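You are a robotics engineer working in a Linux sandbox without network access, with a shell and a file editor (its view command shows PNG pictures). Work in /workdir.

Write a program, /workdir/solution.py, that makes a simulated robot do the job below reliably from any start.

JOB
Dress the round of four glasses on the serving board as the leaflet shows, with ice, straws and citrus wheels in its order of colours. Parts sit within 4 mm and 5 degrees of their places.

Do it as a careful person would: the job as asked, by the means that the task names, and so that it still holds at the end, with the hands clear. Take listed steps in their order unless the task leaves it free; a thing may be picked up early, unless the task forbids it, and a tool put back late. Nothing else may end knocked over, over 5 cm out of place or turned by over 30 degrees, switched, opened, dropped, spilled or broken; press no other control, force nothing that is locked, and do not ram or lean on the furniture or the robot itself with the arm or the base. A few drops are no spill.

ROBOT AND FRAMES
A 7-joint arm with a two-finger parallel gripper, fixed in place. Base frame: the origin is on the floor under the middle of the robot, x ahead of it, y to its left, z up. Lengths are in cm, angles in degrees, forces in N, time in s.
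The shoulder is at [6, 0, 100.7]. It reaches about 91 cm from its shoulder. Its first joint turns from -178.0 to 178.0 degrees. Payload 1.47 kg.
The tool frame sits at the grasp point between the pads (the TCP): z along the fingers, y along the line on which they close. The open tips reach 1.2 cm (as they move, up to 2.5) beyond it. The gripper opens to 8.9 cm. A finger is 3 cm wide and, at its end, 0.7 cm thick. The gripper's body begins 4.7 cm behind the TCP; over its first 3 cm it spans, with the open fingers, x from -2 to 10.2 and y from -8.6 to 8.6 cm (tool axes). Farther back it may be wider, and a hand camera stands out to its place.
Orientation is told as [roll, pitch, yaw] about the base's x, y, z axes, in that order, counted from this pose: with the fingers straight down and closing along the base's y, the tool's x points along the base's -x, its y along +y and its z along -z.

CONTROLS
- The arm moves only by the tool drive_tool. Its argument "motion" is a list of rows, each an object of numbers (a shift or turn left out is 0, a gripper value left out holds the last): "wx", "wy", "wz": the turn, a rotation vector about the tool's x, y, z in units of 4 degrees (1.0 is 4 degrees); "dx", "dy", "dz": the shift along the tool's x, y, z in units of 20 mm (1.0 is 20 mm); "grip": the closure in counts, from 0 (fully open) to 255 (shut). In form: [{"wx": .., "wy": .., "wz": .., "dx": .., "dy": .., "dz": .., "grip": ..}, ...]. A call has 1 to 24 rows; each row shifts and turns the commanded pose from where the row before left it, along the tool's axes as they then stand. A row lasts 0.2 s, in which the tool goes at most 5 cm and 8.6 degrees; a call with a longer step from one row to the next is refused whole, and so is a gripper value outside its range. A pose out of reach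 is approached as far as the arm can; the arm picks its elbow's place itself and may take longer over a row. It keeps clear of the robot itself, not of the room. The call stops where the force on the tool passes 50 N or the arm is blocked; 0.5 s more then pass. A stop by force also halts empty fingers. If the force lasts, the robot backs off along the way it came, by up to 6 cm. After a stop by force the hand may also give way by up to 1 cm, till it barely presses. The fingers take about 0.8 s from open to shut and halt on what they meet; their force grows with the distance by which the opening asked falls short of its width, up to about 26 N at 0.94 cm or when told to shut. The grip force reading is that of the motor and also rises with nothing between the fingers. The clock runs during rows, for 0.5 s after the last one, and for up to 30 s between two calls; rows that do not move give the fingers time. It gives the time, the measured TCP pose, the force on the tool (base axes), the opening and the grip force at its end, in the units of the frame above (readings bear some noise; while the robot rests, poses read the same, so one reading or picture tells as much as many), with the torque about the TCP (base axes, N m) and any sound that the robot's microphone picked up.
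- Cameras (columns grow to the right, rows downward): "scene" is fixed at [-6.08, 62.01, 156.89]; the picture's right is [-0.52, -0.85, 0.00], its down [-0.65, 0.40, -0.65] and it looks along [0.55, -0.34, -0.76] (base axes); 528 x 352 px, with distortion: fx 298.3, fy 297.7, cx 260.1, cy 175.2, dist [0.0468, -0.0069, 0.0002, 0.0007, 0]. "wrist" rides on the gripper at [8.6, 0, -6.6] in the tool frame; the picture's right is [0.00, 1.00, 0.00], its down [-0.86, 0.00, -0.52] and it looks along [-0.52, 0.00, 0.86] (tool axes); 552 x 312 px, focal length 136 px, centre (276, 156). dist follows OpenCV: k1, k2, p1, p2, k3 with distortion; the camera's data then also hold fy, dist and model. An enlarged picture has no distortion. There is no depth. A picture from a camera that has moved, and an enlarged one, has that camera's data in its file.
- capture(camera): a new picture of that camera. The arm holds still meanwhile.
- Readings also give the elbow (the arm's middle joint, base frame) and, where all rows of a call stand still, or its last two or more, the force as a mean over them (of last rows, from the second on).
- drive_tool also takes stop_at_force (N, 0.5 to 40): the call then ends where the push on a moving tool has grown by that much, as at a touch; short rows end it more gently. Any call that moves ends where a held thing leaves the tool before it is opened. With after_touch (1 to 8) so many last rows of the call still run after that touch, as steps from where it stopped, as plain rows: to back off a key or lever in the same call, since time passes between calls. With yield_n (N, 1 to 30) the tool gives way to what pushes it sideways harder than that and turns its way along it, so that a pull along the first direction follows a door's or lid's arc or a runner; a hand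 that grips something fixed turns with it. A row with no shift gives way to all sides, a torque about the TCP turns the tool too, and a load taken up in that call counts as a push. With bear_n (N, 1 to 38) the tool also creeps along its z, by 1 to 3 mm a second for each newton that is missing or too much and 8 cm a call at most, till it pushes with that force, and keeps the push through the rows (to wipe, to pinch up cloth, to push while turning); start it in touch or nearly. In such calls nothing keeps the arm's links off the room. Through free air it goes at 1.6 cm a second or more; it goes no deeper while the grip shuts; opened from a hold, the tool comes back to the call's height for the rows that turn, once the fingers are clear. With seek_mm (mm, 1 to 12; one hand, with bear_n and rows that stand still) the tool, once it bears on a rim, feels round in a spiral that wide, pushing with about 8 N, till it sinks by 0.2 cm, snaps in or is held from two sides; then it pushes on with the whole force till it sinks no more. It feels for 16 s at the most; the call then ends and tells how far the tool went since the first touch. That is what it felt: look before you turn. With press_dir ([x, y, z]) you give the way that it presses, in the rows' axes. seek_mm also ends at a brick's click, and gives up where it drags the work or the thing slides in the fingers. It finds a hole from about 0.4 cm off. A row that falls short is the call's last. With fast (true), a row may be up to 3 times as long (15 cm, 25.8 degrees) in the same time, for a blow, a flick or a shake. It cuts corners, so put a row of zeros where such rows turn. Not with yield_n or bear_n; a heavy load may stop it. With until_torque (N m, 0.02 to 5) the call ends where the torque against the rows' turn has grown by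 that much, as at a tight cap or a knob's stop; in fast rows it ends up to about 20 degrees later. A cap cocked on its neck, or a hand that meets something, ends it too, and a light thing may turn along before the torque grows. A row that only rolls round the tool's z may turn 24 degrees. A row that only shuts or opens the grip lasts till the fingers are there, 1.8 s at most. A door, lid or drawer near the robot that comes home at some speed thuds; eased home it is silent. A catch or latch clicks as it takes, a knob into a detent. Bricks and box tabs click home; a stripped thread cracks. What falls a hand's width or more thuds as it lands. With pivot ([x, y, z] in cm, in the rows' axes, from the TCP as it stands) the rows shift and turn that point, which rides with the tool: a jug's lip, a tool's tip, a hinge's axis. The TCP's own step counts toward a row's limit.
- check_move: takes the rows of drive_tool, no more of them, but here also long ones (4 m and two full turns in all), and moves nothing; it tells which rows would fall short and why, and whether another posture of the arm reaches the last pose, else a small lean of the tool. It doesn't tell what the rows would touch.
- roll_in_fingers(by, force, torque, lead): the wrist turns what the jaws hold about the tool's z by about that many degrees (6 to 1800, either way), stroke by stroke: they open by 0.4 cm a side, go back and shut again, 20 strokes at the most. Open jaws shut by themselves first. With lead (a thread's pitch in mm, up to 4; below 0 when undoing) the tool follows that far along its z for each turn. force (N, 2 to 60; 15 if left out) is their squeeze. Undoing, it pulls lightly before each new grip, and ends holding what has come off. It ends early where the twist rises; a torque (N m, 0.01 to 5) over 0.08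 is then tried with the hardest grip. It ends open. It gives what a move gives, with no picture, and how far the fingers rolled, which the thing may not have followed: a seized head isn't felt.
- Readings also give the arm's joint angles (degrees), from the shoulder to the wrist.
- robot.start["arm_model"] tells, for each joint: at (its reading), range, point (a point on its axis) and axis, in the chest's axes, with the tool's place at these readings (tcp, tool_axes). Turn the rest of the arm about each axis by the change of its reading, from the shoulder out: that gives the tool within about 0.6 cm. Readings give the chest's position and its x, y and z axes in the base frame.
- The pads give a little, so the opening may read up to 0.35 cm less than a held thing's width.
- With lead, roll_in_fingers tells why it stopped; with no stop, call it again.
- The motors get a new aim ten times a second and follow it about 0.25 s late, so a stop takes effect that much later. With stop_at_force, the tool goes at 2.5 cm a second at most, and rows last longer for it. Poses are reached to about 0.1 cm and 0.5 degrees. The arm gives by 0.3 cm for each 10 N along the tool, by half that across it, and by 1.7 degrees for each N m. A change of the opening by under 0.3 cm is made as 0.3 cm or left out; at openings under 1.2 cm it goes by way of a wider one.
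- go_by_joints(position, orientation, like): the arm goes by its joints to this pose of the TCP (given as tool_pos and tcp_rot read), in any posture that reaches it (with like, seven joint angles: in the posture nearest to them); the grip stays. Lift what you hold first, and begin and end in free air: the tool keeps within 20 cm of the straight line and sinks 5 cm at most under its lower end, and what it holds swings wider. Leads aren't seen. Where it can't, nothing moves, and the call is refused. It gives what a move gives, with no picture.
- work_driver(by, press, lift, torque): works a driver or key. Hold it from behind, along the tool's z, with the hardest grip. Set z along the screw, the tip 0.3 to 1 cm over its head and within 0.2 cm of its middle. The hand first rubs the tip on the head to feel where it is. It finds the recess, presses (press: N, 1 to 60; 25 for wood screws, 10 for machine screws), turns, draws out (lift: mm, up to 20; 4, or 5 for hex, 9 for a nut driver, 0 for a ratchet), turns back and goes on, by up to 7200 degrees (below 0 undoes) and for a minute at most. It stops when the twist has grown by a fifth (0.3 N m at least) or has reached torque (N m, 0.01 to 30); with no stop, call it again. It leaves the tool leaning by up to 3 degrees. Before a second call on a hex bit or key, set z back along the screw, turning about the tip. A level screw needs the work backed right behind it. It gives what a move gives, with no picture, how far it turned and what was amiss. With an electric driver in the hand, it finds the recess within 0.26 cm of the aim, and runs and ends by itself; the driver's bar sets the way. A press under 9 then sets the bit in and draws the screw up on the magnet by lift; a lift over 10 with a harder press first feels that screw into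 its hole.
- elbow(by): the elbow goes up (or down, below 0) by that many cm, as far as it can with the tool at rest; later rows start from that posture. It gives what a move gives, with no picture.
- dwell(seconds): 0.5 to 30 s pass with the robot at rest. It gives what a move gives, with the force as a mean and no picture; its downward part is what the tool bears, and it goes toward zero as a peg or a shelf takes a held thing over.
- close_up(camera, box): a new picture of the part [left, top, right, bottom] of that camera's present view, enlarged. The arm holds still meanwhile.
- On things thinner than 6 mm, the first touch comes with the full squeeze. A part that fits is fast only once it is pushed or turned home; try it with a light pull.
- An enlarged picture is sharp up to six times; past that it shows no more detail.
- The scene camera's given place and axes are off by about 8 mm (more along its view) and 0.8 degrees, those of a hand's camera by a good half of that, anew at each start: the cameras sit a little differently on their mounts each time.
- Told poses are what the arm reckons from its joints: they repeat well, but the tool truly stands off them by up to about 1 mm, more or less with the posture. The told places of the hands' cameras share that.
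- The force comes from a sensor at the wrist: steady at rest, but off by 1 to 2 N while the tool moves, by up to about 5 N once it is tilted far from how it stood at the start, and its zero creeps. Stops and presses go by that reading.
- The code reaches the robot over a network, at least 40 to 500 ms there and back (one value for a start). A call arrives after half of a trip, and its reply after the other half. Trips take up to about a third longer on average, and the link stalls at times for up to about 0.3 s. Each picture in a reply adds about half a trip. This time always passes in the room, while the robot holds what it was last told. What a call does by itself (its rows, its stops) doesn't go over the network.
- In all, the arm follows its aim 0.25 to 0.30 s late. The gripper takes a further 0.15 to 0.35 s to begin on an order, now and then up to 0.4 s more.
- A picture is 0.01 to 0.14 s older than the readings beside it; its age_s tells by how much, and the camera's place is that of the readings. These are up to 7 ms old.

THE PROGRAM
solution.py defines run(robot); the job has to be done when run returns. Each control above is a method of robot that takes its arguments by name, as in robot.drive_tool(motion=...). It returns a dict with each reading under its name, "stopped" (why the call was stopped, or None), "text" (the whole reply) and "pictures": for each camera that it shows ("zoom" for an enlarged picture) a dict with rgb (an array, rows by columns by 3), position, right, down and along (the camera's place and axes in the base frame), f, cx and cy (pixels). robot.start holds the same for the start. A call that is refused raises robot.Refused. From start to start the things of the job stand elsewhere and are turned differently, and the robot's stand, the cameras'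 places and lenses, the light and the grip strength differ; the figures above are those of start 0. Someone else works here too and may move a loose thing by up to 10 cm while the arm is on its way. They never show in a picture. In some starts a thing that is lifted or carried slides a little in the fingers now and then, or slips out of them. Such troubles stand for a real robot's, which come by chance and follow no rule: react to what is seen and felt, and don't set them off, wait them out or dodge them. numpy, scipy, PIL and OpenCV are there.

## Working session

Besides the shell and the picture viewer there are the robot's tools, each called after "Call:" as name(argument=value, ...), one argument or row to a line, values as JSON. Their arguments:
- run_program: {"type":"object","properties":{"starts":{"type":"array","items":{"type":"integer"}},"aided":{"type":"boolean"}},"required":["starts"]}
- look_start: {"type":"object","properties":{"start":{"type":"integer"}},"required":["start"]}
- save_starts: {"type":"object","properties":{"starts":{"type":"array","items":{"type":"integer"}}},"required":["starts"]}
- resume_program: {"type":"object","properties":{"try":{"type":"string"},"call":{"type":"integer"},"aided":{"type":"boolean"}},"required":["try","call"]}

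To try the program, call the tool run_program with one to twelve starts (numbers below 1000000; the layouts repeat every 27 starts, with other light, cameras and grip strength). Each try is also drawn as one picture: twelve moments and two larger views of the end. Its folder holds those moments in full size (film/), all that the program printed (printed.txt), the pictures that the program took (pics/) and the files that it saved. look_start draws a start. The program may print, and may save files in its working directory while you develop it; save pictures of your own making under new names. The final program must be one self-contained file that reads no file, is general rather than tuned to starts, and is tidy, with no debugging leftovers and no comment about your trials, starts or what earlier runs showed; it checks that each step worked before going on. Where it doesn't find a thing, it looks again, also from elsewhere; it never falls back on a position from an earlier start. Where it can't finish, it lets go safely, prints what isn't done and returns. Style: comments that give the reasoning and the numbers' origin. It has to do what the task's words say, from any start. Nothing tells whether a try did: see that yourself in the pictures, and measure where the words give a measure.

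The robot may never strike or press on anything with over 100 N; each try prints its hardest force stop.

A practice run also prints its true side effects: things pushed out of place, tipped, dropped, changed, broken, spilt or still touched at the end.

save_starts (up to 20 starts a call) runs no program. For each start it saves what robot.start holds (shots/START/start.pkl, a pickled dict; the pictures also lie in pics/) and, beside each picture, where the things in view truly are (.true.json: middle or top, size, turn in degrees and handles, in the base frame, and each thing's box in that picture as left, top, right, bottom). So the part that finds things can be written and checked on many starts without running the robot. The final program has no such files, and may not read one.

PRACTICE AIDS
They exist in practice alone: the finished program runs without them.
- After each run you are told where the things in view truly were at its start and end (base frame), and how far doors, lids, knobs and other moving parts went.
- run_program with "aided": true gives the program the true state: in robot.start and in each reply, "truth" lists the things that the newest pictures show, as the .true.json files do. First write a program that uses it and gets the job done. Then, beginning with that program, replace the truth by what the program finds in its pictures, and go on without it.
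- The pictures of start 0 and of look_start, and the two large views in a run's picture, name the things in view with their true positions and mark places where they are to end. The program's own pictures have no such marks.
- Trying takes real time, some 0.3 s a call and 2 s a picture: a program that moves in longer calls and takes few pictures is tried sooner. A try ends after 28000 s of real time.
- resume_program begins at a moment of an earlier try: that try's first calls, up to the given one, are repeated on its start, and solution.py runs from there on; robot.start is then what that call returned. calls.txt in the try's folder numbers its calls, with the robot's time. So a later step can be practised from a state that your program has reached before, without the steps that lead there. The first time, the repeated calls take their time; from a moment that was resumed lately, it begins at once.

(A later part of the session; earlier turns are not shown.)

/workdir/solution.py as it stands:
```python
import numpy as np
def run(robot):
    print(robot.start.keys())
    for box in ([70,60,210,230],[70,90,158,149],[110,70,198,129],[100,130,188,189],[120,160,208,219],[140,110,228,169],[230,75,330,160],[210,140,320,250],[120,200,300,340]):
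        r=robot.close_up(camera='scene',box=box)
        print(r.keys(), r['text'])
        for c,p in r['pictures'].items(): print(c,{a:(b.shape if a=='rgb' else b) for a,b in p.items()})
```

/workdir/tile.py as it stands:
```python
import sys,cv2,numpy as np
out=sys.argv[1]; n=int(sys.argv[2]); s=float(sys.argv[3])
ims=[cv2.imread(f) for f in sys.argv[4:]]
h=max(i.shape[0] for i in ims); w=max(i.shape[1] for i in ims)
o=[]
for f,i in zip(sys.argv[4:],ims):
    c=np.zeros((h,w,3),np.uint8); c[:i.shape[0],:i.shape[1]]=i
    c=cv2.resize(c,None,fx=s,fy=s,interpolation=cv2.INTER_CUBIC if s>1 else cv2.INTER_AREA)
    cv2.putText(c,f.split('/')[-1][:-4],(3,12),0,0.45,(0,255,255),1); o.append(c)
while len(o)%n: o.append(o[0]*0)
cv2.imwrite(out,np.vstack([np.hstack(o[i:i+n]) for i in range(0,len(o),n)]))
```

View /workdir/v/z.png

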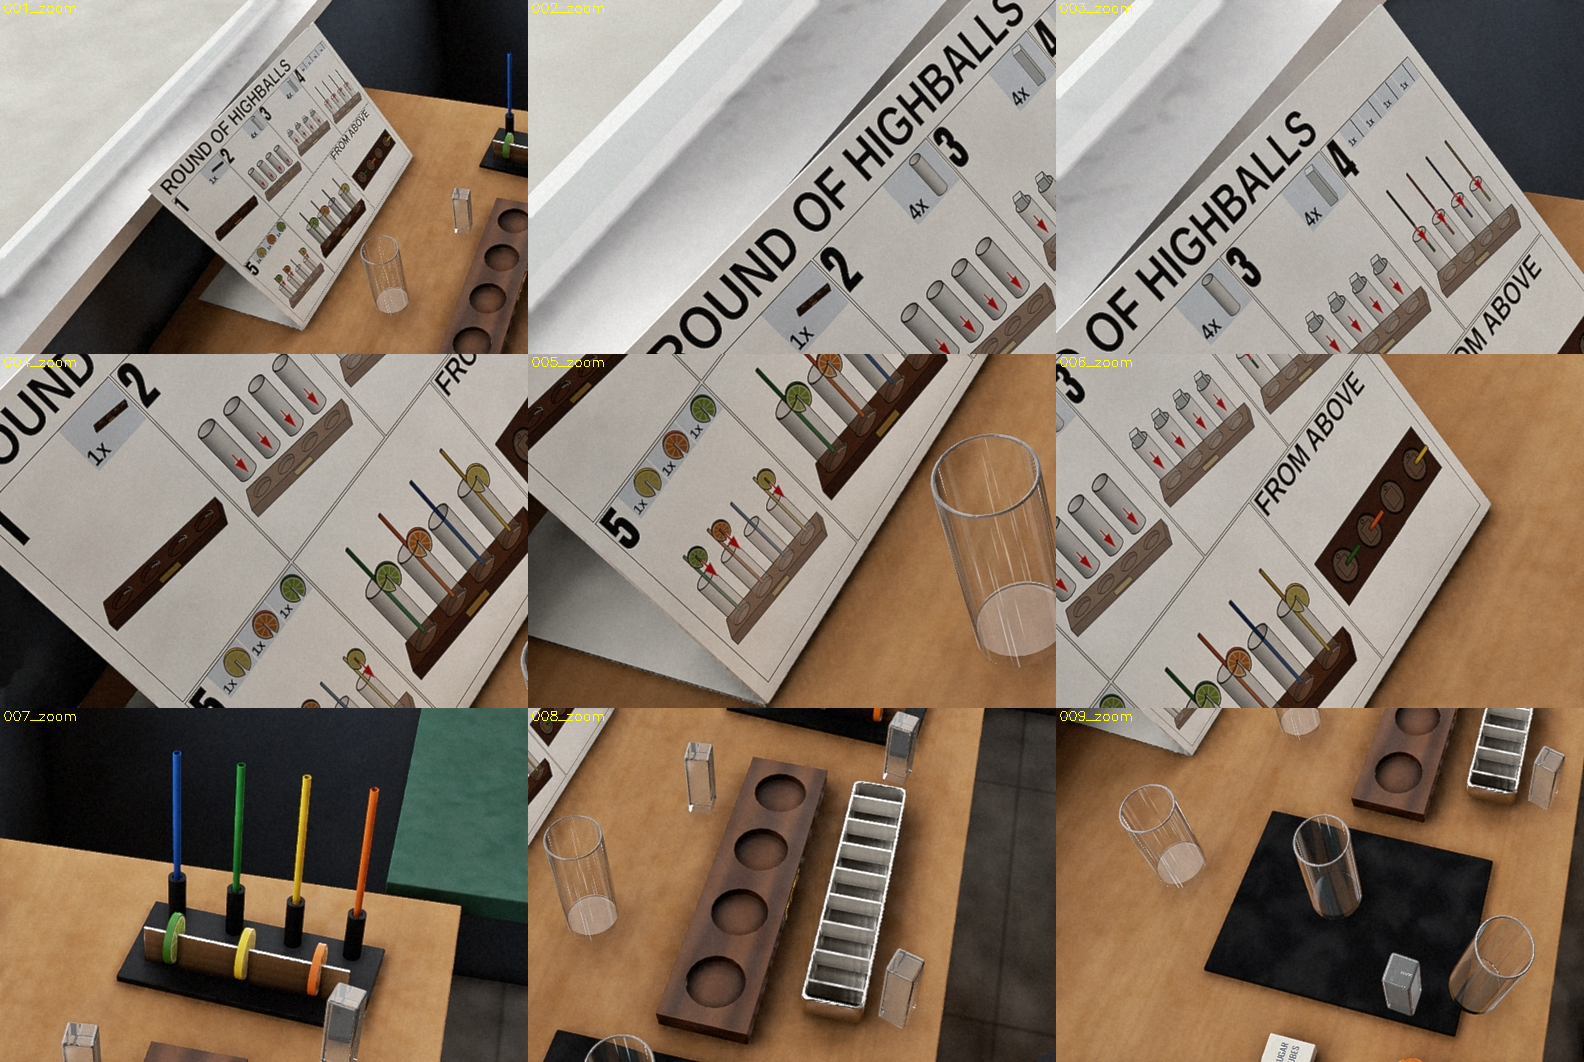

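View /workdir/v/m0.png

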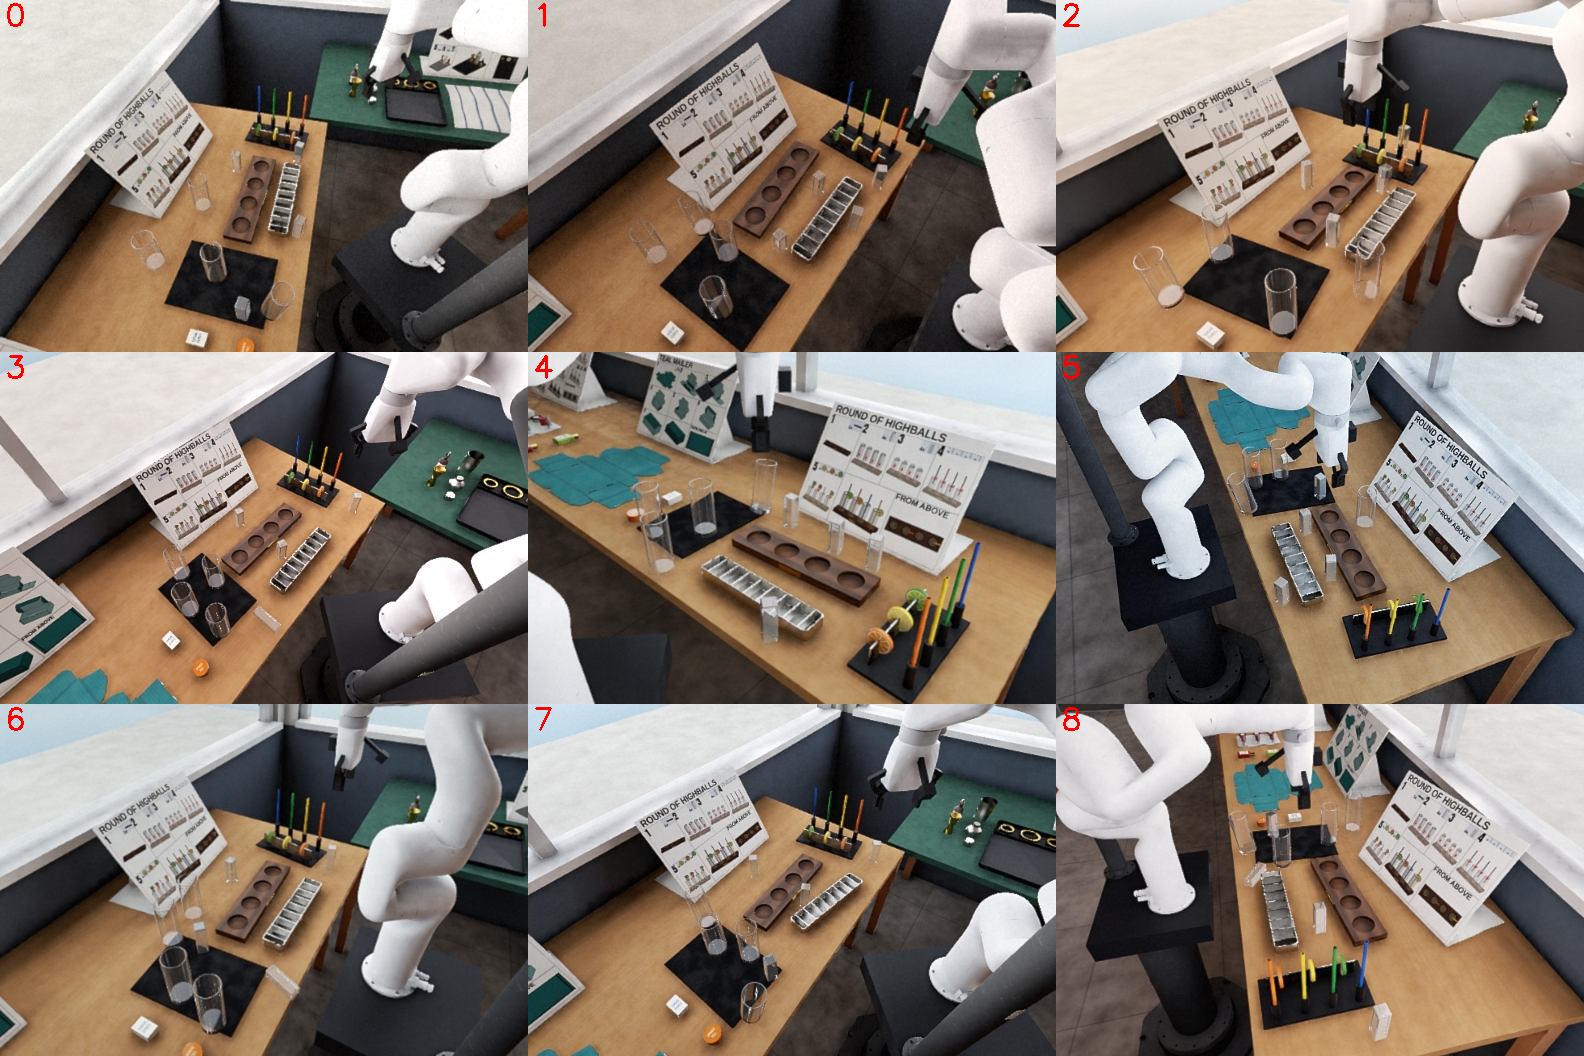

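View /workdir/runs/003_start0/film.png

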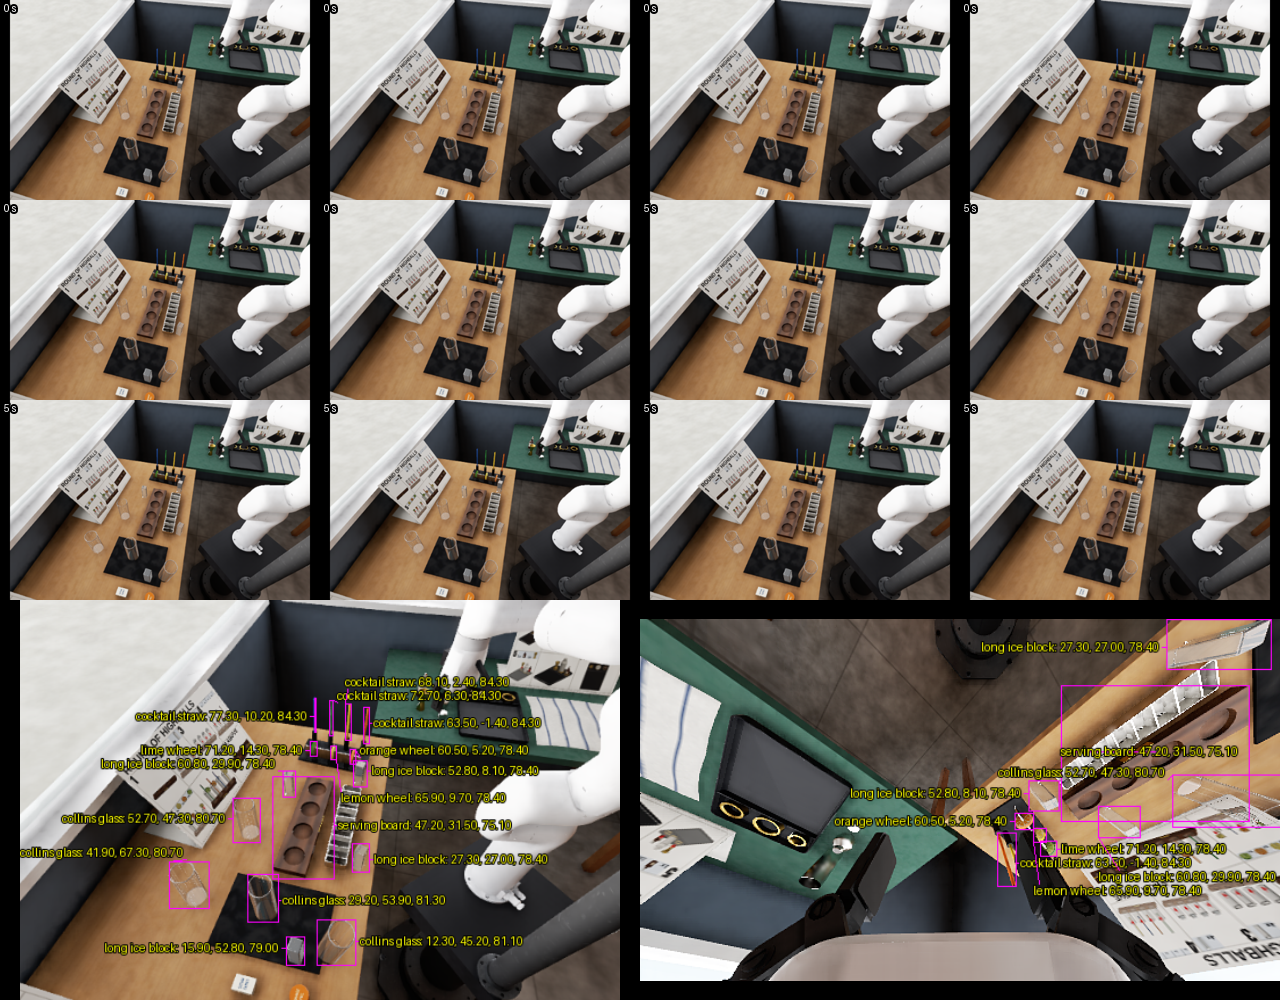

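```bash
cd /workdir; cat > tr.py <<'EOF'
import json,numpy as np,pickle
for s in range(20):
    T=json.load(open(f'shots/{s}/pics/000_scene.true.json'))['things']
    d=pickle.load(open(f'shots/{s}/start.pkl','rb'))
    b=[t for t in T if t['name']=='serving board'][0]
    a=np.radians(b['yaw']); R=np.array([[np.cos(a),np.sin(a)],[-np.sin(a),np.cos(a)]])
    loc=lambda t:np.round(R@(np.array(t['centre'][:2])-b['centre'][:2]),1).tolist()
    print(s,'board',b['centre'],b['yaw'],'robot',np.round(R@(np.array([6,0])-b['centre'][:2]),1),'tool',d['tool_pos'],'chest',d['chest position'],'cam',d['pictures']['scene']['position'], 'f',d['pictures']['scene']['f'],d['pictures']['wrist']['f'])
    for n in ('collins glass','long ice block'):
        print('   ',n[:7],[(loc(t),t['centre'][2],t['tilt']) for t in T if t['name']==n])
    print('    wheel',[(t['name'][:2],loc(t),t['centre'][2],t['yaw']-b['yaw'],t['tilt']) for t in T if 'wheel' in t['name']])
    if s<3: print('    straw',[(loc(t),t['centre'][2],t['tilt']) for t in T if 'straw' in t['name']])
EOF
python3 tr.py
```

```text
0 board [47.2, 31.5, 75.1] -46.0 robot [ -6.  -51.5] tool [43.22, -11.92, 104.07] chest [0.0, 0.01, 100.69] cam [ -6.08  62.01 156.89] f 298.3 135.7
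    collins [([-34.1, -15.6], 81.1, 10), ([-29.4, 21.1], 80.7, 0), ([-7.5, 14.9], 80.7, 0), ([-28.6, 2.6], 81.3, 0)]
    long ic [([-37.1, -7.7], 79.0, 0), ([20.7, -12.2], 78.4, 0), ([-10.6, -17.4], 78.4, 0), ([10.6, 8.7], 78.4, 0)]
    wheel [('li', [29.0, 5.3], 78.4, -4.0, 0), ('or', [28.2, -8.7], 78.4, -4.0, 0), ('le', [28.7, -1.7], 78.4, -4.0, 0)]
    straw [([35.8, 0.8], 84.3, 0), ([35.0, -11.1], 84.3, 0), ([36.2, 6.9], 84.3, 0), ([35.5, -5.2], 84.3, 0)]
1 board [67.5, -3.6, 75.1] 95.0 robot [ 8.9 61. ] tool [37.21, -14.77, 109.45] chest [-0.0, -0.0, 100.72] cam [ 29.92  45.53 165.26] f 365.4 135.7
    collins [([22.4, -11.8], 81.0, 8), ([37.6, 6.3], 81.3, 0), ([25.4, -0.5], 81.3, 0), ([34.9, -16.6], 80.7, 0)]
    long ic [([17.1, 10.7], 78.4, 0), ([1.0, 24.8], 78.4, 0), ([-15.5, 25.1], 78.4, 0), ([-4.3, 10.8], 78.4, 0)]
    wheel [('li', [-25.0, 7.4], 78.4, -189.0, 0), ('or', [-22.8, 21.2], 78.4, -189.0, 0), ('le', [-23.9, 14.2], 78.4, -189.0, 0)]
    straw [([-31.3, 12.4], 84.3, 0), ([-29.4, 24.3], 84.3, 0), ([-32.3, 6.5], 84.3, 0), ([-30.4, 18.3], 84.3, 0)]
2 board [50.0, -7.5, 75.1] -90.0 robot [ -7.5 -44. ] tool [45.87, -12.41, 101.58] chest [0.01, 0.0, 100.7] cam [  5.74  65.16 145.59] f 403.0 135.7
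    collins [([-45.4, 12.1], 81.0, 7), ([-20.3, -21.6], 80.7, 0), ([-36.9, -12.0], 81.3, 0), ([-30.2, 11.3], 81.3, 0)]
    long ic [([3.0, 10.1], 78.4, 0), ([-12.2, -8.0], 78.4, 0), ([13.4, -9.0], 78.4, 0), ([37.2, -4.0], 78.4, 0)]
    wheel [('li', [23.5, 3.9], 78.4, 1.0, 0), ('or', [23.7, -10.1], 78.4, 1.0, 0), ('le', [23.6, -3.1], 78.4, 1.0, 0)]
    straw [([30.5, -0.0], 84.3, 0), ([30.7, -12.0], 84.3, 0), ([30.5, 6.0], 84.3, 0), ([30.6, -6.0], 84.3, 0)]
3 board [41.0, 38.2, 75.1] -47.0 robot [  4.1 -51.6] tool [41.77, 7.71, 111.07] chest [0.0, -0.01, 100.71] cam [-20.49  44.7  162.74] f 286.8 135.7
    collins [([-24.2, -0.3], 81.3, 0), ([-36.1, -1.2], 81.3, 0), ([-33.9, -12.9], 81.3, 0), ([-30.0, 10.6], 81.3, 0)]
    long ic [([-2.2, -10.0], 78.4, 0), ([-22.9, -21.3], 75.4, 90), ([33.6, -17.4], 78.4, 0), ([-1.6, 10.8], 78.4, 0)]
    wheel [('li', [28.2, 9.9], 78.4, 7.0, 0), ('or', [29.9, -4.0], 78.4, 7.0, 0), ('le', [29.0, 3.0], 78.4, 7.0, 0)]
4 board [43.2, 40.8, 75.1] -42.0 robot [ -0.3 -55.2] tool [34.54, 39.18, 105.89] chest [-0.01, 0.01, 100.72] cam [ 33.9  -38.04 135.65] f 440.4 135.7
    collins [([-23.4, -20.4], 80.7, 0), ([-35.0, -13.5], 81.3, 0), ([-26.4, -4.5], 81.3, 0), ([-22.5, 13.4], 81.1, 11)]
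    long ic [([3.2, 9.0], 78.4, 0), ([13.4, 8.6], 78.4, 0), ([-11.9, 11.6], 78.4, 0), ([8.2, -21.3], 78.4, 0)]
    wheel [('li', [27.0, 0.5], 78.4, -4.0, 0), ('or', [26.1, -13.5], 78.4, -4.0, 0), ('le', [26.6, -6.5], 78.4, -4.0, 0)]
5 board [50.0, -12.5, 75.1] -90.0 robot [-12.5 -44. ] tool [44.62, -12.12, 106.27] chest [-0.0, 0.01, 100.68] cam [ 10.88 -92.74 179.65] f 468.5 135.7
    collins [([-8.0, 9.8], 80.7, 0), ([-37.5, -17.0], 81.3, 0), ([-38.4, -7.6], 81.3, 0), ([-27.1, -23.1], 81.1, 11)]
    long ic [([10.3, -22.8], 78.4, 0), ([7.5, -7.9], 78.4, 0), ([-24.0, 1.3], 79.0, 0), ([-11.3, -8.4], 78.4, 0)]
    wheel [('li', [26.2, 8.5], 78.4, -8.0, 0), ('or', [24.3, -5.4], 78.4, -8.0, 0), ('le', [25.3, 1.5], 78.4, -8.0, 0)]
6 board [47.4, -8.3, 75.1] -86.0 robot [-11.2 -40.7] tool [33.91, -36.8, 104.52] chest [0.01, -0.01, 100.69] cam [  9.4   58.72 145.51] f 337.1 135.7
    collins [([-39.9, -8.2], 81.3, 0), ([-37.0, 1.7], 81.3, 0), ([-13.9, 13.9], 80.7, 0), ([-24.7, 13.4], 81.3, 0)]
    long ic [([-23.9, 4.5], 79.0, 0), ([4.6, 11.3], 78.4, 0), ([24.9, -15.8], 78.4, 0), ([-24.9, -18.3], 75.4, 90)]
    wheel [('li', [28.8, 7.8], 78.4, -12.0, 0), ('or', [25.9, -5.9], 78.4, -12.0, 0), ('le', [27.3, 0.9], 78.4, -12.0, 0)]
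7 board [44.4, 39.4, 75.1] -43.0 robot [ -1.2 -55. ] tool [35.95, 13.46, 111.32] chest [0.01, 0.0, 100.71] cam [-24.59  49.83 152.36] f 300.0 135.7
    collins [([-38.4, -16.8], 81.1, 10), ([-30.1, 3.7], 81.3, 0), ([-24.9, 13.5], 81.1, 10), ([-26.3, -5.5], 81.3, 0)]
    long ic [([-0.2, 13.6], 78.4, 0), ([-28.1, -14.2], 79.0, 0), ([-1.6, -8.4], 78.4, 0), ([30.7, -18.3], 78.4, 0)]
    wheel [('li', [27.6, 7.2], 78.4, 5.0, 0), ('or', [28.9, -6.7], 78.4, 5.0, 0), ('le', [28.3, 0.3], 78.4, 5.0, 0)]
8 board [53.7, -11.3, 75.1] -84.0 robot [-16.2 -46.3] tool [44.43, 1.99, 100.79] chest [-0.01, 0.0, 100.7] cam [ 27.74 -86.21 147.03] f 369.0 135.7
    collins [([-20.5, -12.4], 81.1, 11), ([-32.3, 16.7], 80.7, 0), ([-32.0, -22.1], 81.0, 8), ([-27.3, 5.7], 81.3, 0)]
    long ic [([9.0, -10.7], 78.4, 0), ([-37.3, -11.3], 79.0, 0), ([-17.3, -21.8], 75.4, 90), ([39.2, -9.0], 78.4, 0)]
    wheel [('li', [24.1, -10.8], 78.4, -6.0, 0), ('or', [22.5, -24.7], 78.4, -6.0, 0), ('le', [23.4, -17.7], 78.4, -6.0, 0)]
9 board [38.2, 40.8, 75.1] 136.0 robot [-5.2 51.7] tool [19.78, 44.35, 105.56] chest [-0.01, -0.0, 100.7] cam [ 62.71 -22.54 150.43] f 372.2 135.7
    collins [([17.8, -14.9], 80.7, 0), ([28.9, 8.8], 81.3, 0), ([24.7, 16.6], 81.3, 0), ([27.7, -2.3], 81.3, 0)]
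    long ic [([-18.7, 16.8], 78.4, 0), ([32.9, 18.6], 79.0, 0), ([-4.7, 24.7], 78.4, 0), ([6.5, 9.0], 78.4, 0)]
    wheel [('li', [-28.4, -3.6], 78.4, -185.0, 0), ('or', [-27.0, 10.3], 78.4, -185.0, 0), ('le', [-27.7, 3.4], 78.4, -185.0, 0)]
10 board [54.8, 30.0, 75.1] -45.0 robot [-13.3 -55.7] tool [46.29, 26.62, 102.95] chest [0.01, 0.0, 100.7] cam [ 51.37 -49.87 142.46] f 411.7 135.7
    collins [([-35.3, 5.4], 81.3, 0), ([-37.8, -4.9], 81.3, 0), ([-10.7, 9.8], 80.7, 0), ([-38.6, -15.8], 81.3, 0)]
    long ic [([-30.1, -18.7], 79.0, 0), ([13.4, -7.8], 78.4, 0), ([-7.9, -9.1], 78.4, 0), ([7.7, -21.6], 78.4, 0)]
    wheel [('li', [23.8, 5.3], 78.4, 1.0, 0), ('or', [24.0, -8.7], 78.4, 1.0, 0), ('le', [23.9, -1.7], 78.4, 1.0, 0)]
11 board [44.0, 45.2, 75.1] -48.0 robot [  8.2 -58.5] tool [40.75, 21.95, 107.23] chest [0.01, -0.01, 100.69] cam [-18.28  52.2  165.39] f 298.3 135.7
    collins [([-20.7, -12.2], 81.1, 9), ([-16.2, 15.5], 80.7, 0), ([-34.7, -18.2], 81.3, 0), ([-35.8, -0.2], 81.3, 0)]
    long ic [([-28.4, 3.5], 79.0, 0), ([0.4, -21.2], 78.4, 0), ([5.3, 9.6], 78.4, 0), ([-17.9, -8.1], 75.4, 90)]
    wheel [('li', [26.9, 2.3], 78.4, 0.0, 0), ('or', [26.9, -11.6], 78.4, 0.0, 0), ('le', [26.9, -4.6], 78.4, 0.0, 0)]
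12 board [53.7, 1.3, 75.1] -100.0 robot [  9.6 -46.7] tool [41.47, -19.89, 105.79] chest [-0.01, -0.01, 100.7] cam [ -6.59 -55.54 137.34] f 341.4 135.7
    collins [([-21.8, -18.3], 81.3, 0), ([-35.8, -26.4], 81.3, 0), ([-38.9, -2.4], 81.1, 11), ([-33.4, 7.7], 80.7, 0)]
    long ic [([0.3, -26.1], 78.4, 0), ([19.1, -13.0], 78.4, 0), ([9.3, -23.2], 78.4, 0), ([40.8, -18.7], 78.4, 0)]
    wheel [('li', [24.8, 2.2], 78.4, 18.0, 0), ('or', [29.1, -11.1], 78.4, 18.0, 0), ('le', [27.0, -4.4], 78.4, 18.0, 0)]
13 board [50.9, 37.6, 75.1] -45.0 robot [ -5.2 -58.3] tool [43.74, 2.41, 107.52] chest [-0.0, 0.01, 100.71] cam [-16.56  52.51 162.6 ] f 410.2 135.7
    collins [([-14.4, 14.7], 80.7, 0), ([-42.5, 18.9], 81.1, 11), ([-28.4, -7.4], 81.3, 0), ([-30.8, 1.2], 81.3, 0)]
    long ic [([7.6, -8.1], 78.4, 0), ([-38.3, 1.3], 79.0, 0), ([10.5, -19.0], 78.4, 0), ([-19.9, -13.0], 78.4, 0)]
    wheel [('li', [23.2, -2.3], 78.4, 3.0, 0), ('or', [24.0, -16.3], 78.4, 3.0, 0), ('le', [23.6, -9.3], 78.4, 3.0, 0)]
14 board [50.0, -7.5, 75.1] -90.0 robot [ -7.5 -44. ] tool [23.61, -27.38, 106.58] chest [0.01, 0.01, 100.7] cam [  6.76  58.41 142.35] f 323.9 135.7
    collins [([-25.8, -10.1], 81.3, 0), ([-38.8, -17.5], 81.3, 0), ([-15.5, 13.6], 80.7, 0), ([-29.0, 13.9], 80.7, 0)]
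    long ic [([15.3, -8.4], 78.4, 0), ([-0.6, 11.9], 78.4, 0), ([12.6, -23.4], 78.4, 0), ([-6.4, 7.7], 78.4, 0)]
    wheel [('li', [28.3, 14.3], 78.4, -3.0, 0), ('or', [27.6, 0.3], 78.4, -3.0, 0), ('le', [28.0, 7.3], 78.4, -3.0, 0)]
15 board [47.1, 42.6, 75.1] -38.0 robot [ -6.2 -58.9] tool [12.18, 38.56, 106.85] chest [0.0, -0.02, 100.7] cam [ 58.87 -33.15 135.29] f 435.8 135.7
    collins [([-24.2, -16.0], 81.1, 9), ([-40.0, -10.6], 81.3, 0), ([-27.7, 1.3], 81.3, 0), ([-12.5, 13.9], 80.7, 0)]
    long ic [([4.3, 11.9], 78.4, 0), ([-15.8, -17.9], 78.4, 0), ([10.9, -22.9], 78.4, 0), ([-4.7, -20.3], 78.4, 0)]
    wheel [('li', [24.2, -1.0], 78.4, -4.0, 0), ('or', [23.2, -15.0], 78.4, -4.0, 0), ('le', [23.7, -8.0], 78.4, -4.0, 0)]
16 board [34.5, 40.2, 75.1] -43.0 robot [  6.6 -48.8] tool [4.26, 38.76, 104.53] chest [-0.0, 0.01, 100.68] cam [ 76.76 -54.12 158.7 ] f 468.5 135.7
    collins [([-21.1, -22.7], 80.7, 0), ([-30.4, 15.4], 80.7, 0), ([-30.0, 5.4], 81.3, 0), ([-18.4, 20.5], 80.7, 0)]
    long ic [([-44.9, -1.7], 75.4, 90), ([32.3, -17.2], 78.4, 0), ([-5.6, 15.5], 78.4, 0), ([2.1, 14.6], 78.4, 0)]
    wheel [('li', [29.1, 13.1], 78.4, -3.0, 0), ('or', [28.3, -0.9], 78.4, -3.0, 0), ('le', [28.8, 6.1], 78.4, -3.0, 0)]
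17 board [43.1, 41.4, 75.1] -45.0 robot [  3.  -55.5] tool [11.92, 44.84, 102.87] chest [0.01, -0.02, 100.7] cam [ 58.79 -14.32 161.6 ] f 318.6 135.7
    collins [([-29.3, -17.7], 80.7, 0), ([-26.4, 1.8], 81.3, 0), ([-30.3, 19.2], 80.7, 0), ([-16.8, 9.5], 81.0, 7)]
    long ic [([7.1, 11.5], 78.4, 0), ([-13.4, 15.7], 78.4, 0), ([-14.9, -19.2], 75.4, 90), ([16.6, -17.0], 78.4, 0)]
    wheel [('li', [27.1, 3.0], 78.4, 16.0, 0), ('or', [30.9, -10.4], 78.4, 16.0, 0), ('le', [29.0, -3.7], 78.4, 16.0, 0)]
18 board [50.0, -12.5, 75.1] -90.0 robot [-12.5 -44. ] tool [42.09, -19.09, 105.93] chest [0.01, 0.0, 100.7] cam [  3.59 -79.84 181.97] f 468.5 135.7
    collins [([-24.0, -21.5], 80.7, 0), ([-31.7, -6.1], 81.3, 0), ([-15.8, 12.7], 80.7, 0), ([-32.1, 5.5], 81.3, 0)]
    long ic [([23.5, -21.7], 78.4, 0), ([3.3, -8.4], 78.4, 0), ([-0.6, 7.9], 78.4, 0), ([-13.2, -24.4], 78.4, 0)]
    wheel [('li', [26.5, 4.7], 78.4, 16.0, 0), ('or', [30.3, -8.8], 78.4, 16.0, 0), ('le', [28.4, -2.0], 78.4, 16.0, 0)]
19 board [48.6, 37.1, 75.1] -39.0 robot [ -9.8 -55.6] tool [29.9, 42.06, 110.5] chest [0.0, -0.0, 100.69] cam [-25.45  47.28 158.45] f 401.8 135.7
    collins [([-37.4, 26.1], 80.7, 0), ([-36.5, 7.4], 81.3, 0), ([-24.2, -15.6], 80.7, 0), ([-36.1, -13.7], 81.1, 9)]
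    long ic [([-29.5, 11.2], 79.0, 0), ([7.7, 12.6], 78.4, 0), ([-27.4, -3.7], 79.0, 0), ([39.3, 2.8], 78.4, 0)]
    wheel [('li', [24.2, -2.0], 78.4, 1.0, 0), ('or', [24.5, -16.1], 78.4, 1.0, 0), ('le', [24.4, -9.1], 78.4, 1.0, 0)]
```

View /workdir/v/m1.png

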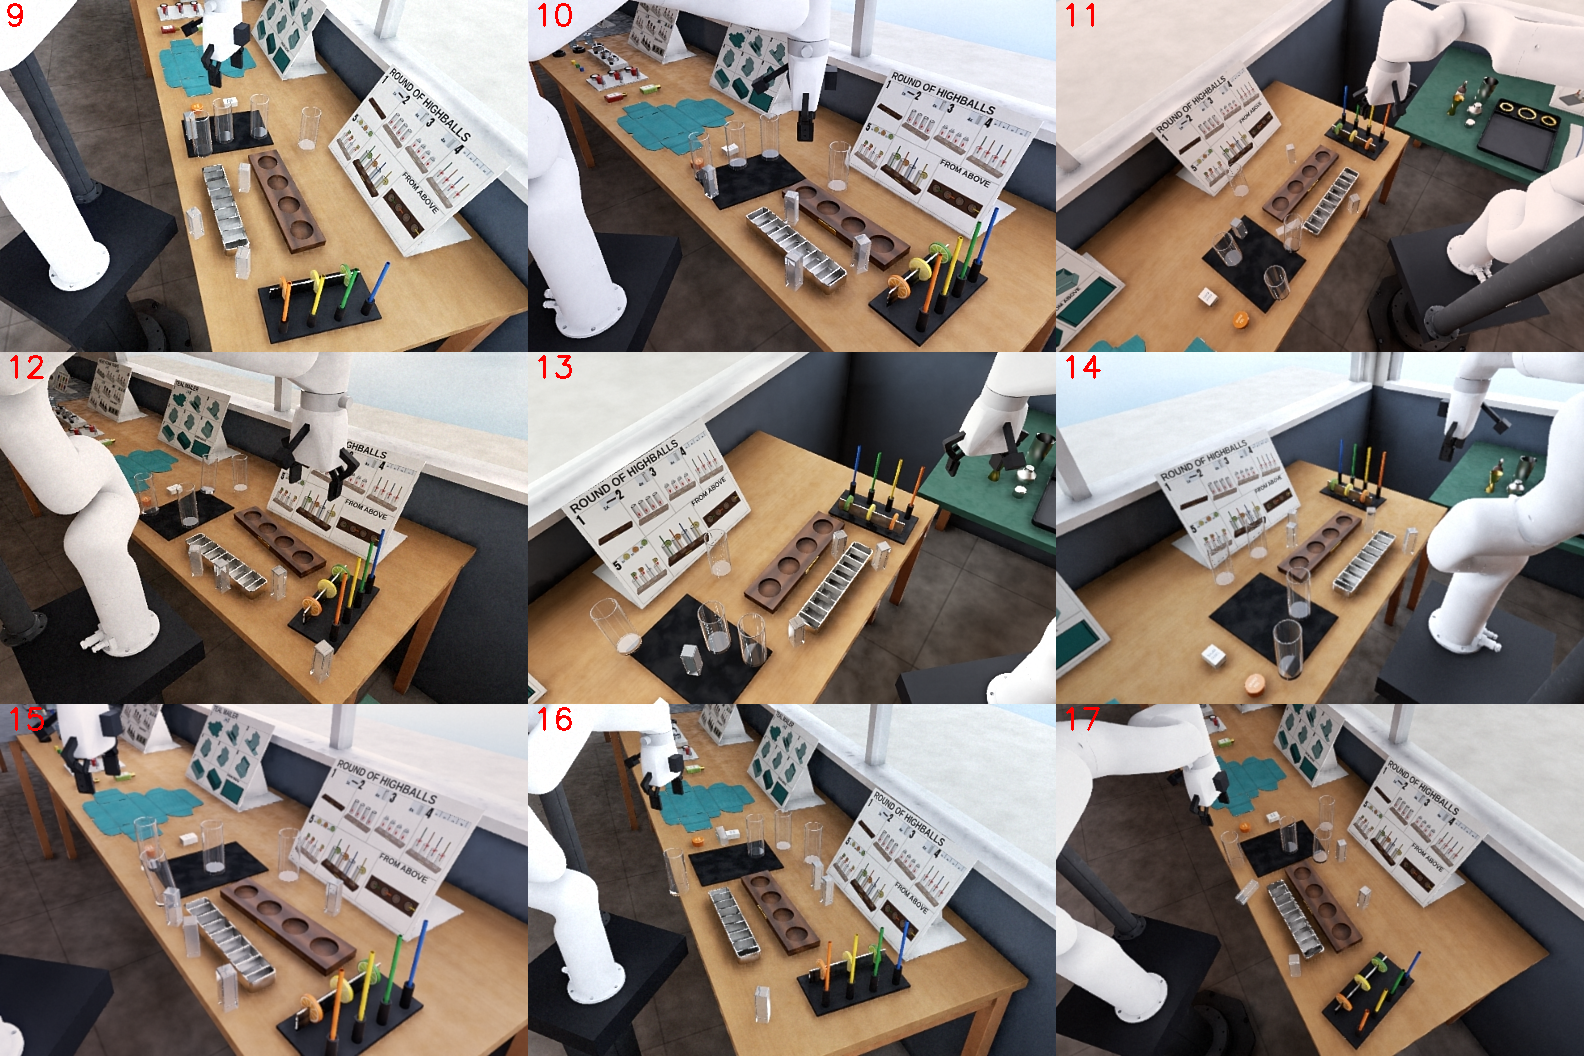

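```bash
cd /workdir; cat > lib0.py <<'EOF'
import numpy as np, pickle, cv2
from scipy.spatial.transform import Rotation as Rot
R0=np.diag([-1.,1.,-1.])
def rpy2R(r): return Rot.from_euler('xyz',r,degrees=True).as_matrix()@R0
def R2rpy(R): return Rot.from_matrix(R@R0.T).as_euler('xyz',degrees=True)
def pose(r): return np.array(r['tool_pos'],float),rpy2R(r['tcp_rot'])
def rows_to(p,R,p1,R1,step=4.0,turn=7.0,grip=None):
    rv=Rot.from_matrix(R.T@R1).as_rotvec()
    n=int(max(1,np.ceil(np.linalg.norm(p1-p)/step),np.ceil(np.degrees(np.linalg.norm(rv))/turn)))
    out=[];Rc=R.copy();d=(p1-p)/n;w=np.degrees(rv)/n/4
    for i in range(n):
        s=Rc.T@d/2
        row=dict(dx=s[0],dy=s[1],dz=s[2],wx=w[0],wy=w[1],wz=w[2])
        if grip is not None: row['grip']=grip
        out.append({k:float(v) for k,v in row.items()}); Rc=Rc@Rot.from_rotvec(rv/n).as_matrix()
    return out
class A:
    def __init__(s,robot): s.r=robot; s.last=robot.start
    def go(s,p1,R1,step=4.0,turn=7.0,**k):
        p,R=pose(s.last)
        rows=rows_to(p,R,np.array(p1,float),R1,step,turn)
        for i in range(0,len(rows),24):
            s.last=s.r.drive_tool(motion=rows[i:i+24],**k)
            if s.last['stopped']: print('STOP',s.last['stopped']);break
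        return s.last
    def grip(s,g):
        s.last=s.r.drive_tool(motion=[dict(grip=g)]); return s.last
EOF
cat lib0.py > solution.py; cat >> solution.py <<'EOF'
def run(robot):
    a=A(robot)
    p,R=pose(a.last)
    r=a.go(p+[0,0,8],R); print(r['text'],r.keys(),r['pictures'].keys())
    r=a.go([20,45,112],R); print(r['text'])
    pics=[]
    for y in (50,100,150):
        for x in (270,330,390):
            r=robot.close_up(camera='scene',box=[x,y,x+88,y+58]); pics.append(r['pictures']['zoom'])
    r=robot.close_up(camera='scene',box=[290,170,378,228]); pics.append(r['pictures']['zoom'])
    r=robot.close_up(camera='scene',box=[350,180,438,238]); pics.append(r['pictures']['zoom'])
    r=robot.close_up(camera='scene',box=[260,30,500,230]); pics.append(r['pictures']['zoom'])
    pickle.dump(pics,open('leaf.pkl','wb'))
EOF
```

```text
(no output)
```

Call:
run_program(
  starts=[4],
  aided=true,
)

```text
start 4: the program ran to its end; ended at 11 s after 14 calls; force stops 0; side effects: none; picture: runs/004_start4/film.png
truly, at the start (base frame, cm): serving board middle [43.2, 40.8, 75.1], turned -42.0 degrees; collins glass middle [12.2, 41.3, 80.7], turned 58.0 degrees; long ice block middle [51.6, 45.3, 78.4], turned 140.0 degrees; cocktail straw middle [65.7, 15.3, 84.3], turned 134.0 degrees; lime wheel middle [63.6, 23.1, 78.4], turned -46.0 degrees; collins glass middle [8.2, 54.2, 81.3], turned -152.0 degrees; long ice block middle [58.9, 38.2, 78.4], turned -120.0 degrees; cocktail straw middle [57.1, 6.9, 84.3], turned 134.0 degrees; orange wheel middle [53.6, 13.3, 78.4], turned -46.0 degrees; collins glass middle [20.6, 55.1, 81.3], turned -91.0 degrees; long ice block middle [42.1, 57.4, 78.4], turned -136.0 degrees; cocktail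 straw middle [69.9, 19.5, 84.3], turned 134.0 degrees; collins glass middle [35.5, 65.8, 81.1], turned -6.0 degrees; long ice block middle [35.0, 19.5, 78.4], turned 6.0 degrees; cocktail straw middle [61.4, 11.1, 84.3], turned 134.0 degrees; lemon wheel middle [58.6, 18.2, 78.4], turned -46.0 degrees
truly, at the end (base frame, cm): serving board middle [43.2, 40.8, 75.1], turned -42.0 degrees; collins glass middle [12.2, 41.3, 80.7], turned 58.0 degrees; long ice block middle [51.6, 45.3, 78.4], turned 140.0 degrees; cocktail straw middle [65.7, 15.3, 84.3], turned 134.0 degrees; lime wheel middle [63.6, 23.1, 78.4], turned -46.0 degrees; collins glass middle [8.2, 54.2, 81.3], turned -152.0 degrees; long ice block middle [58.9, 38.2, 78.4], turned -120.0 degrees; cocktail straw middle [57.1, 6.9, 84.3], turned 134.0 degrees; orange wheel middle [53.6, 13.3, 78.4], turned -46.0 degrees; collins glass middle [20.6, 55.1, 81.3], turned -91.0 degrees; long ice block middle [42.1, 57.4, 78.4], turned -136.0 degrees; cocktail straw middle [69.9, 19.5, 84.3], turned 134.0 degrees; collins glass middle [35.5, 65.8, 81.1], turned -6.0 degrees; long ice block middle [35.0, 19.5, 78.4], turned 6.0 degrees; cocktail straw middle [61.4, 11.1, 84.3], turned 134.0 degrees; lemon wheel middle [58.6, 18.2, 78.4], turned -46.0 degrees
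clock: 1.1
tool_pos: [34.54, 39.13, 113.89]
tcp_rot: [0.1, 0.0, 0.1]
contact_force: [0.5, 0.5, -0.7]
ft_torque: [-0.05, 0.07, -0.01]
grip_width: 8.89
grasp_force: 0.1
joint angles: [51.4, 3.1, 2.5, 85.1, -0.1, 91.8, -126.1]
elbow: [10.11, 5.5, 129.71]
joints allow a turn about the tool's z of: [300.0, -50.0]
chest position: [0.0, 0.02, 100.72]
chest axes: [[1.0, 0.0, -0.0001], [0.0, 1.0, -0.0001], [0.0001, 0.0001, 1.0]] dict_keys(['stopped', 'text', 'clock', 'tool_pos', 'tcp_rot', 'contact_force', 'ft_torque', 'grip_width', 'grasp_force', 'joint angles', 'elbow', "joints allow a turn about the tool's z of", 'chest position', 'chest axes', 'truth', 'pictures']) dict_keys([])
clock: 3.6
tool_pos: [20.14, 45.04, 111.97]
tcp_rot: [0.1, 0.0, 0.1]
contact_force: [0.1, 0.3, 0.0]
ft_torque: [-0.05, 0.01, 0.01]
grip_width: 8.89
grasp_force: 0.1
joint angles: [59.8, -0.3, 12.7, 92.2, 0.1, 88.1, -107.6]
elbow: [7.49, 4.89, 130.03]
joints allow a turn about the tool's z of: [280.0, -60.0]
chest position: [-0.01, 0.01, 100.72]
chest axes: [[1.0, 0.0, 0.0], [0.0, 1.0, 0.0], [0.0, 0.0, 1.0]]
```

```bash
cd /workdir; ls runs/004_start4; cat runs/004_start4/calls.txt | cut -c1-200; python3 tile.py v/z.png 3 1 runs/004_start4/pics/*zoom*.png
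```

```text
calls.txt
film
film.png
leaf.pkl
pics
printed.txt
solution.py
1 1.1 s drive_tool
2 3.6 s drive_tool
3 4.0 s close_up
4 4.5 s close_up
5 5.1 s close_up
6 5.6 s close_up
7 6.2 s close_up
8 6.8 s close_up
9 7.3 s close_up
10 7.9 s close_up
11 8.4 s close_up
12 9.0 s close_up
13 9.6 s close_up
14 10.1 s close_up
```

View /workdir/v/z.png

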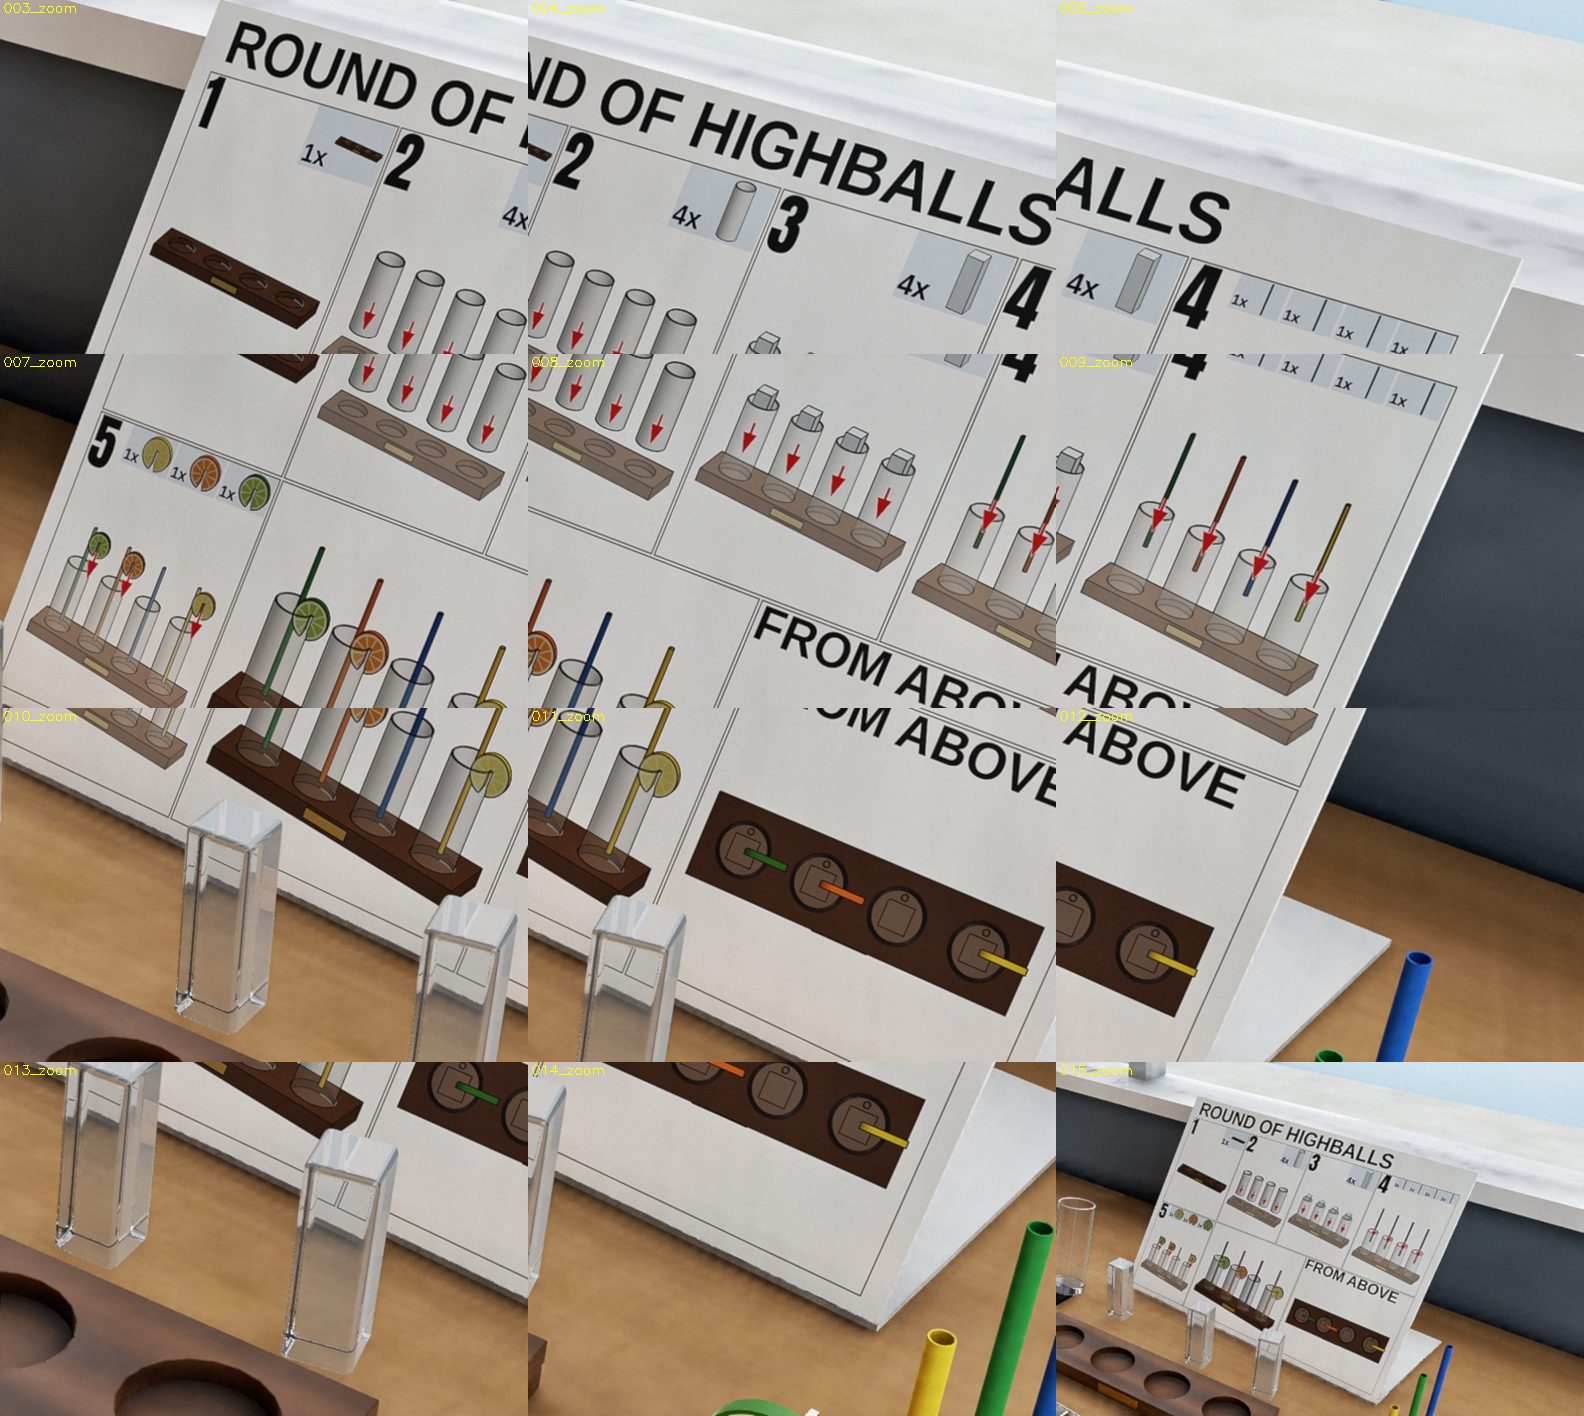

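```bash
cd /workdir; cat > rect.py <<'EOF'
import pickle,cv2,numpy as np
P=pickle.load(open('runs/004_start4/leaf.pkl','rb'))
def ray(p,u,v): return p['along']+p['right']*(u-p['cx'])/p['f']+p['down']*(v-p['cy'])/p['f']
def proj(p,X):
    d=X-p['position']; z=d@p['along']; return np.stack([d@p['right']/z*p['f']+p['cx'],d@p['down']/z*p['f']+p['cy']],-1)
# outer frame corners: TL in pic0, TR pic2, BR pic10, 
print([ (p['f'],p['cx'],p['cy']) for p in P])
c={'TL':(0,221,1),'TR':(2,1521-1056,260),'BR':(10,877-528,1327-1062)}
cv2.imwrite('v/a.png',cv2.resize(P[7]['rgb'][:,:,::-1],None,fx=3,fy=3,interpolation=cv2.INTER_CUBIC))
EOF
python3 rect.py
```

```text
[(2651.3, -59.3, 755.4), (2665.9, -420.7, 757.5), (2690.9, -786.9, 760.9), (2651.3, -59.8, 455.3), (2668.4, -422.6, 456.8), (2694.7, -789.9, 458.6), (2651.3, -59.8, 154.0), (2670.9, -423.5, 154.0), (2694.7, -790.4, 153.8), (2653.7, -179.8, 33.5), (2675.8, -544.3, -28.0), (780.8, 59.1, 256.7)]
```

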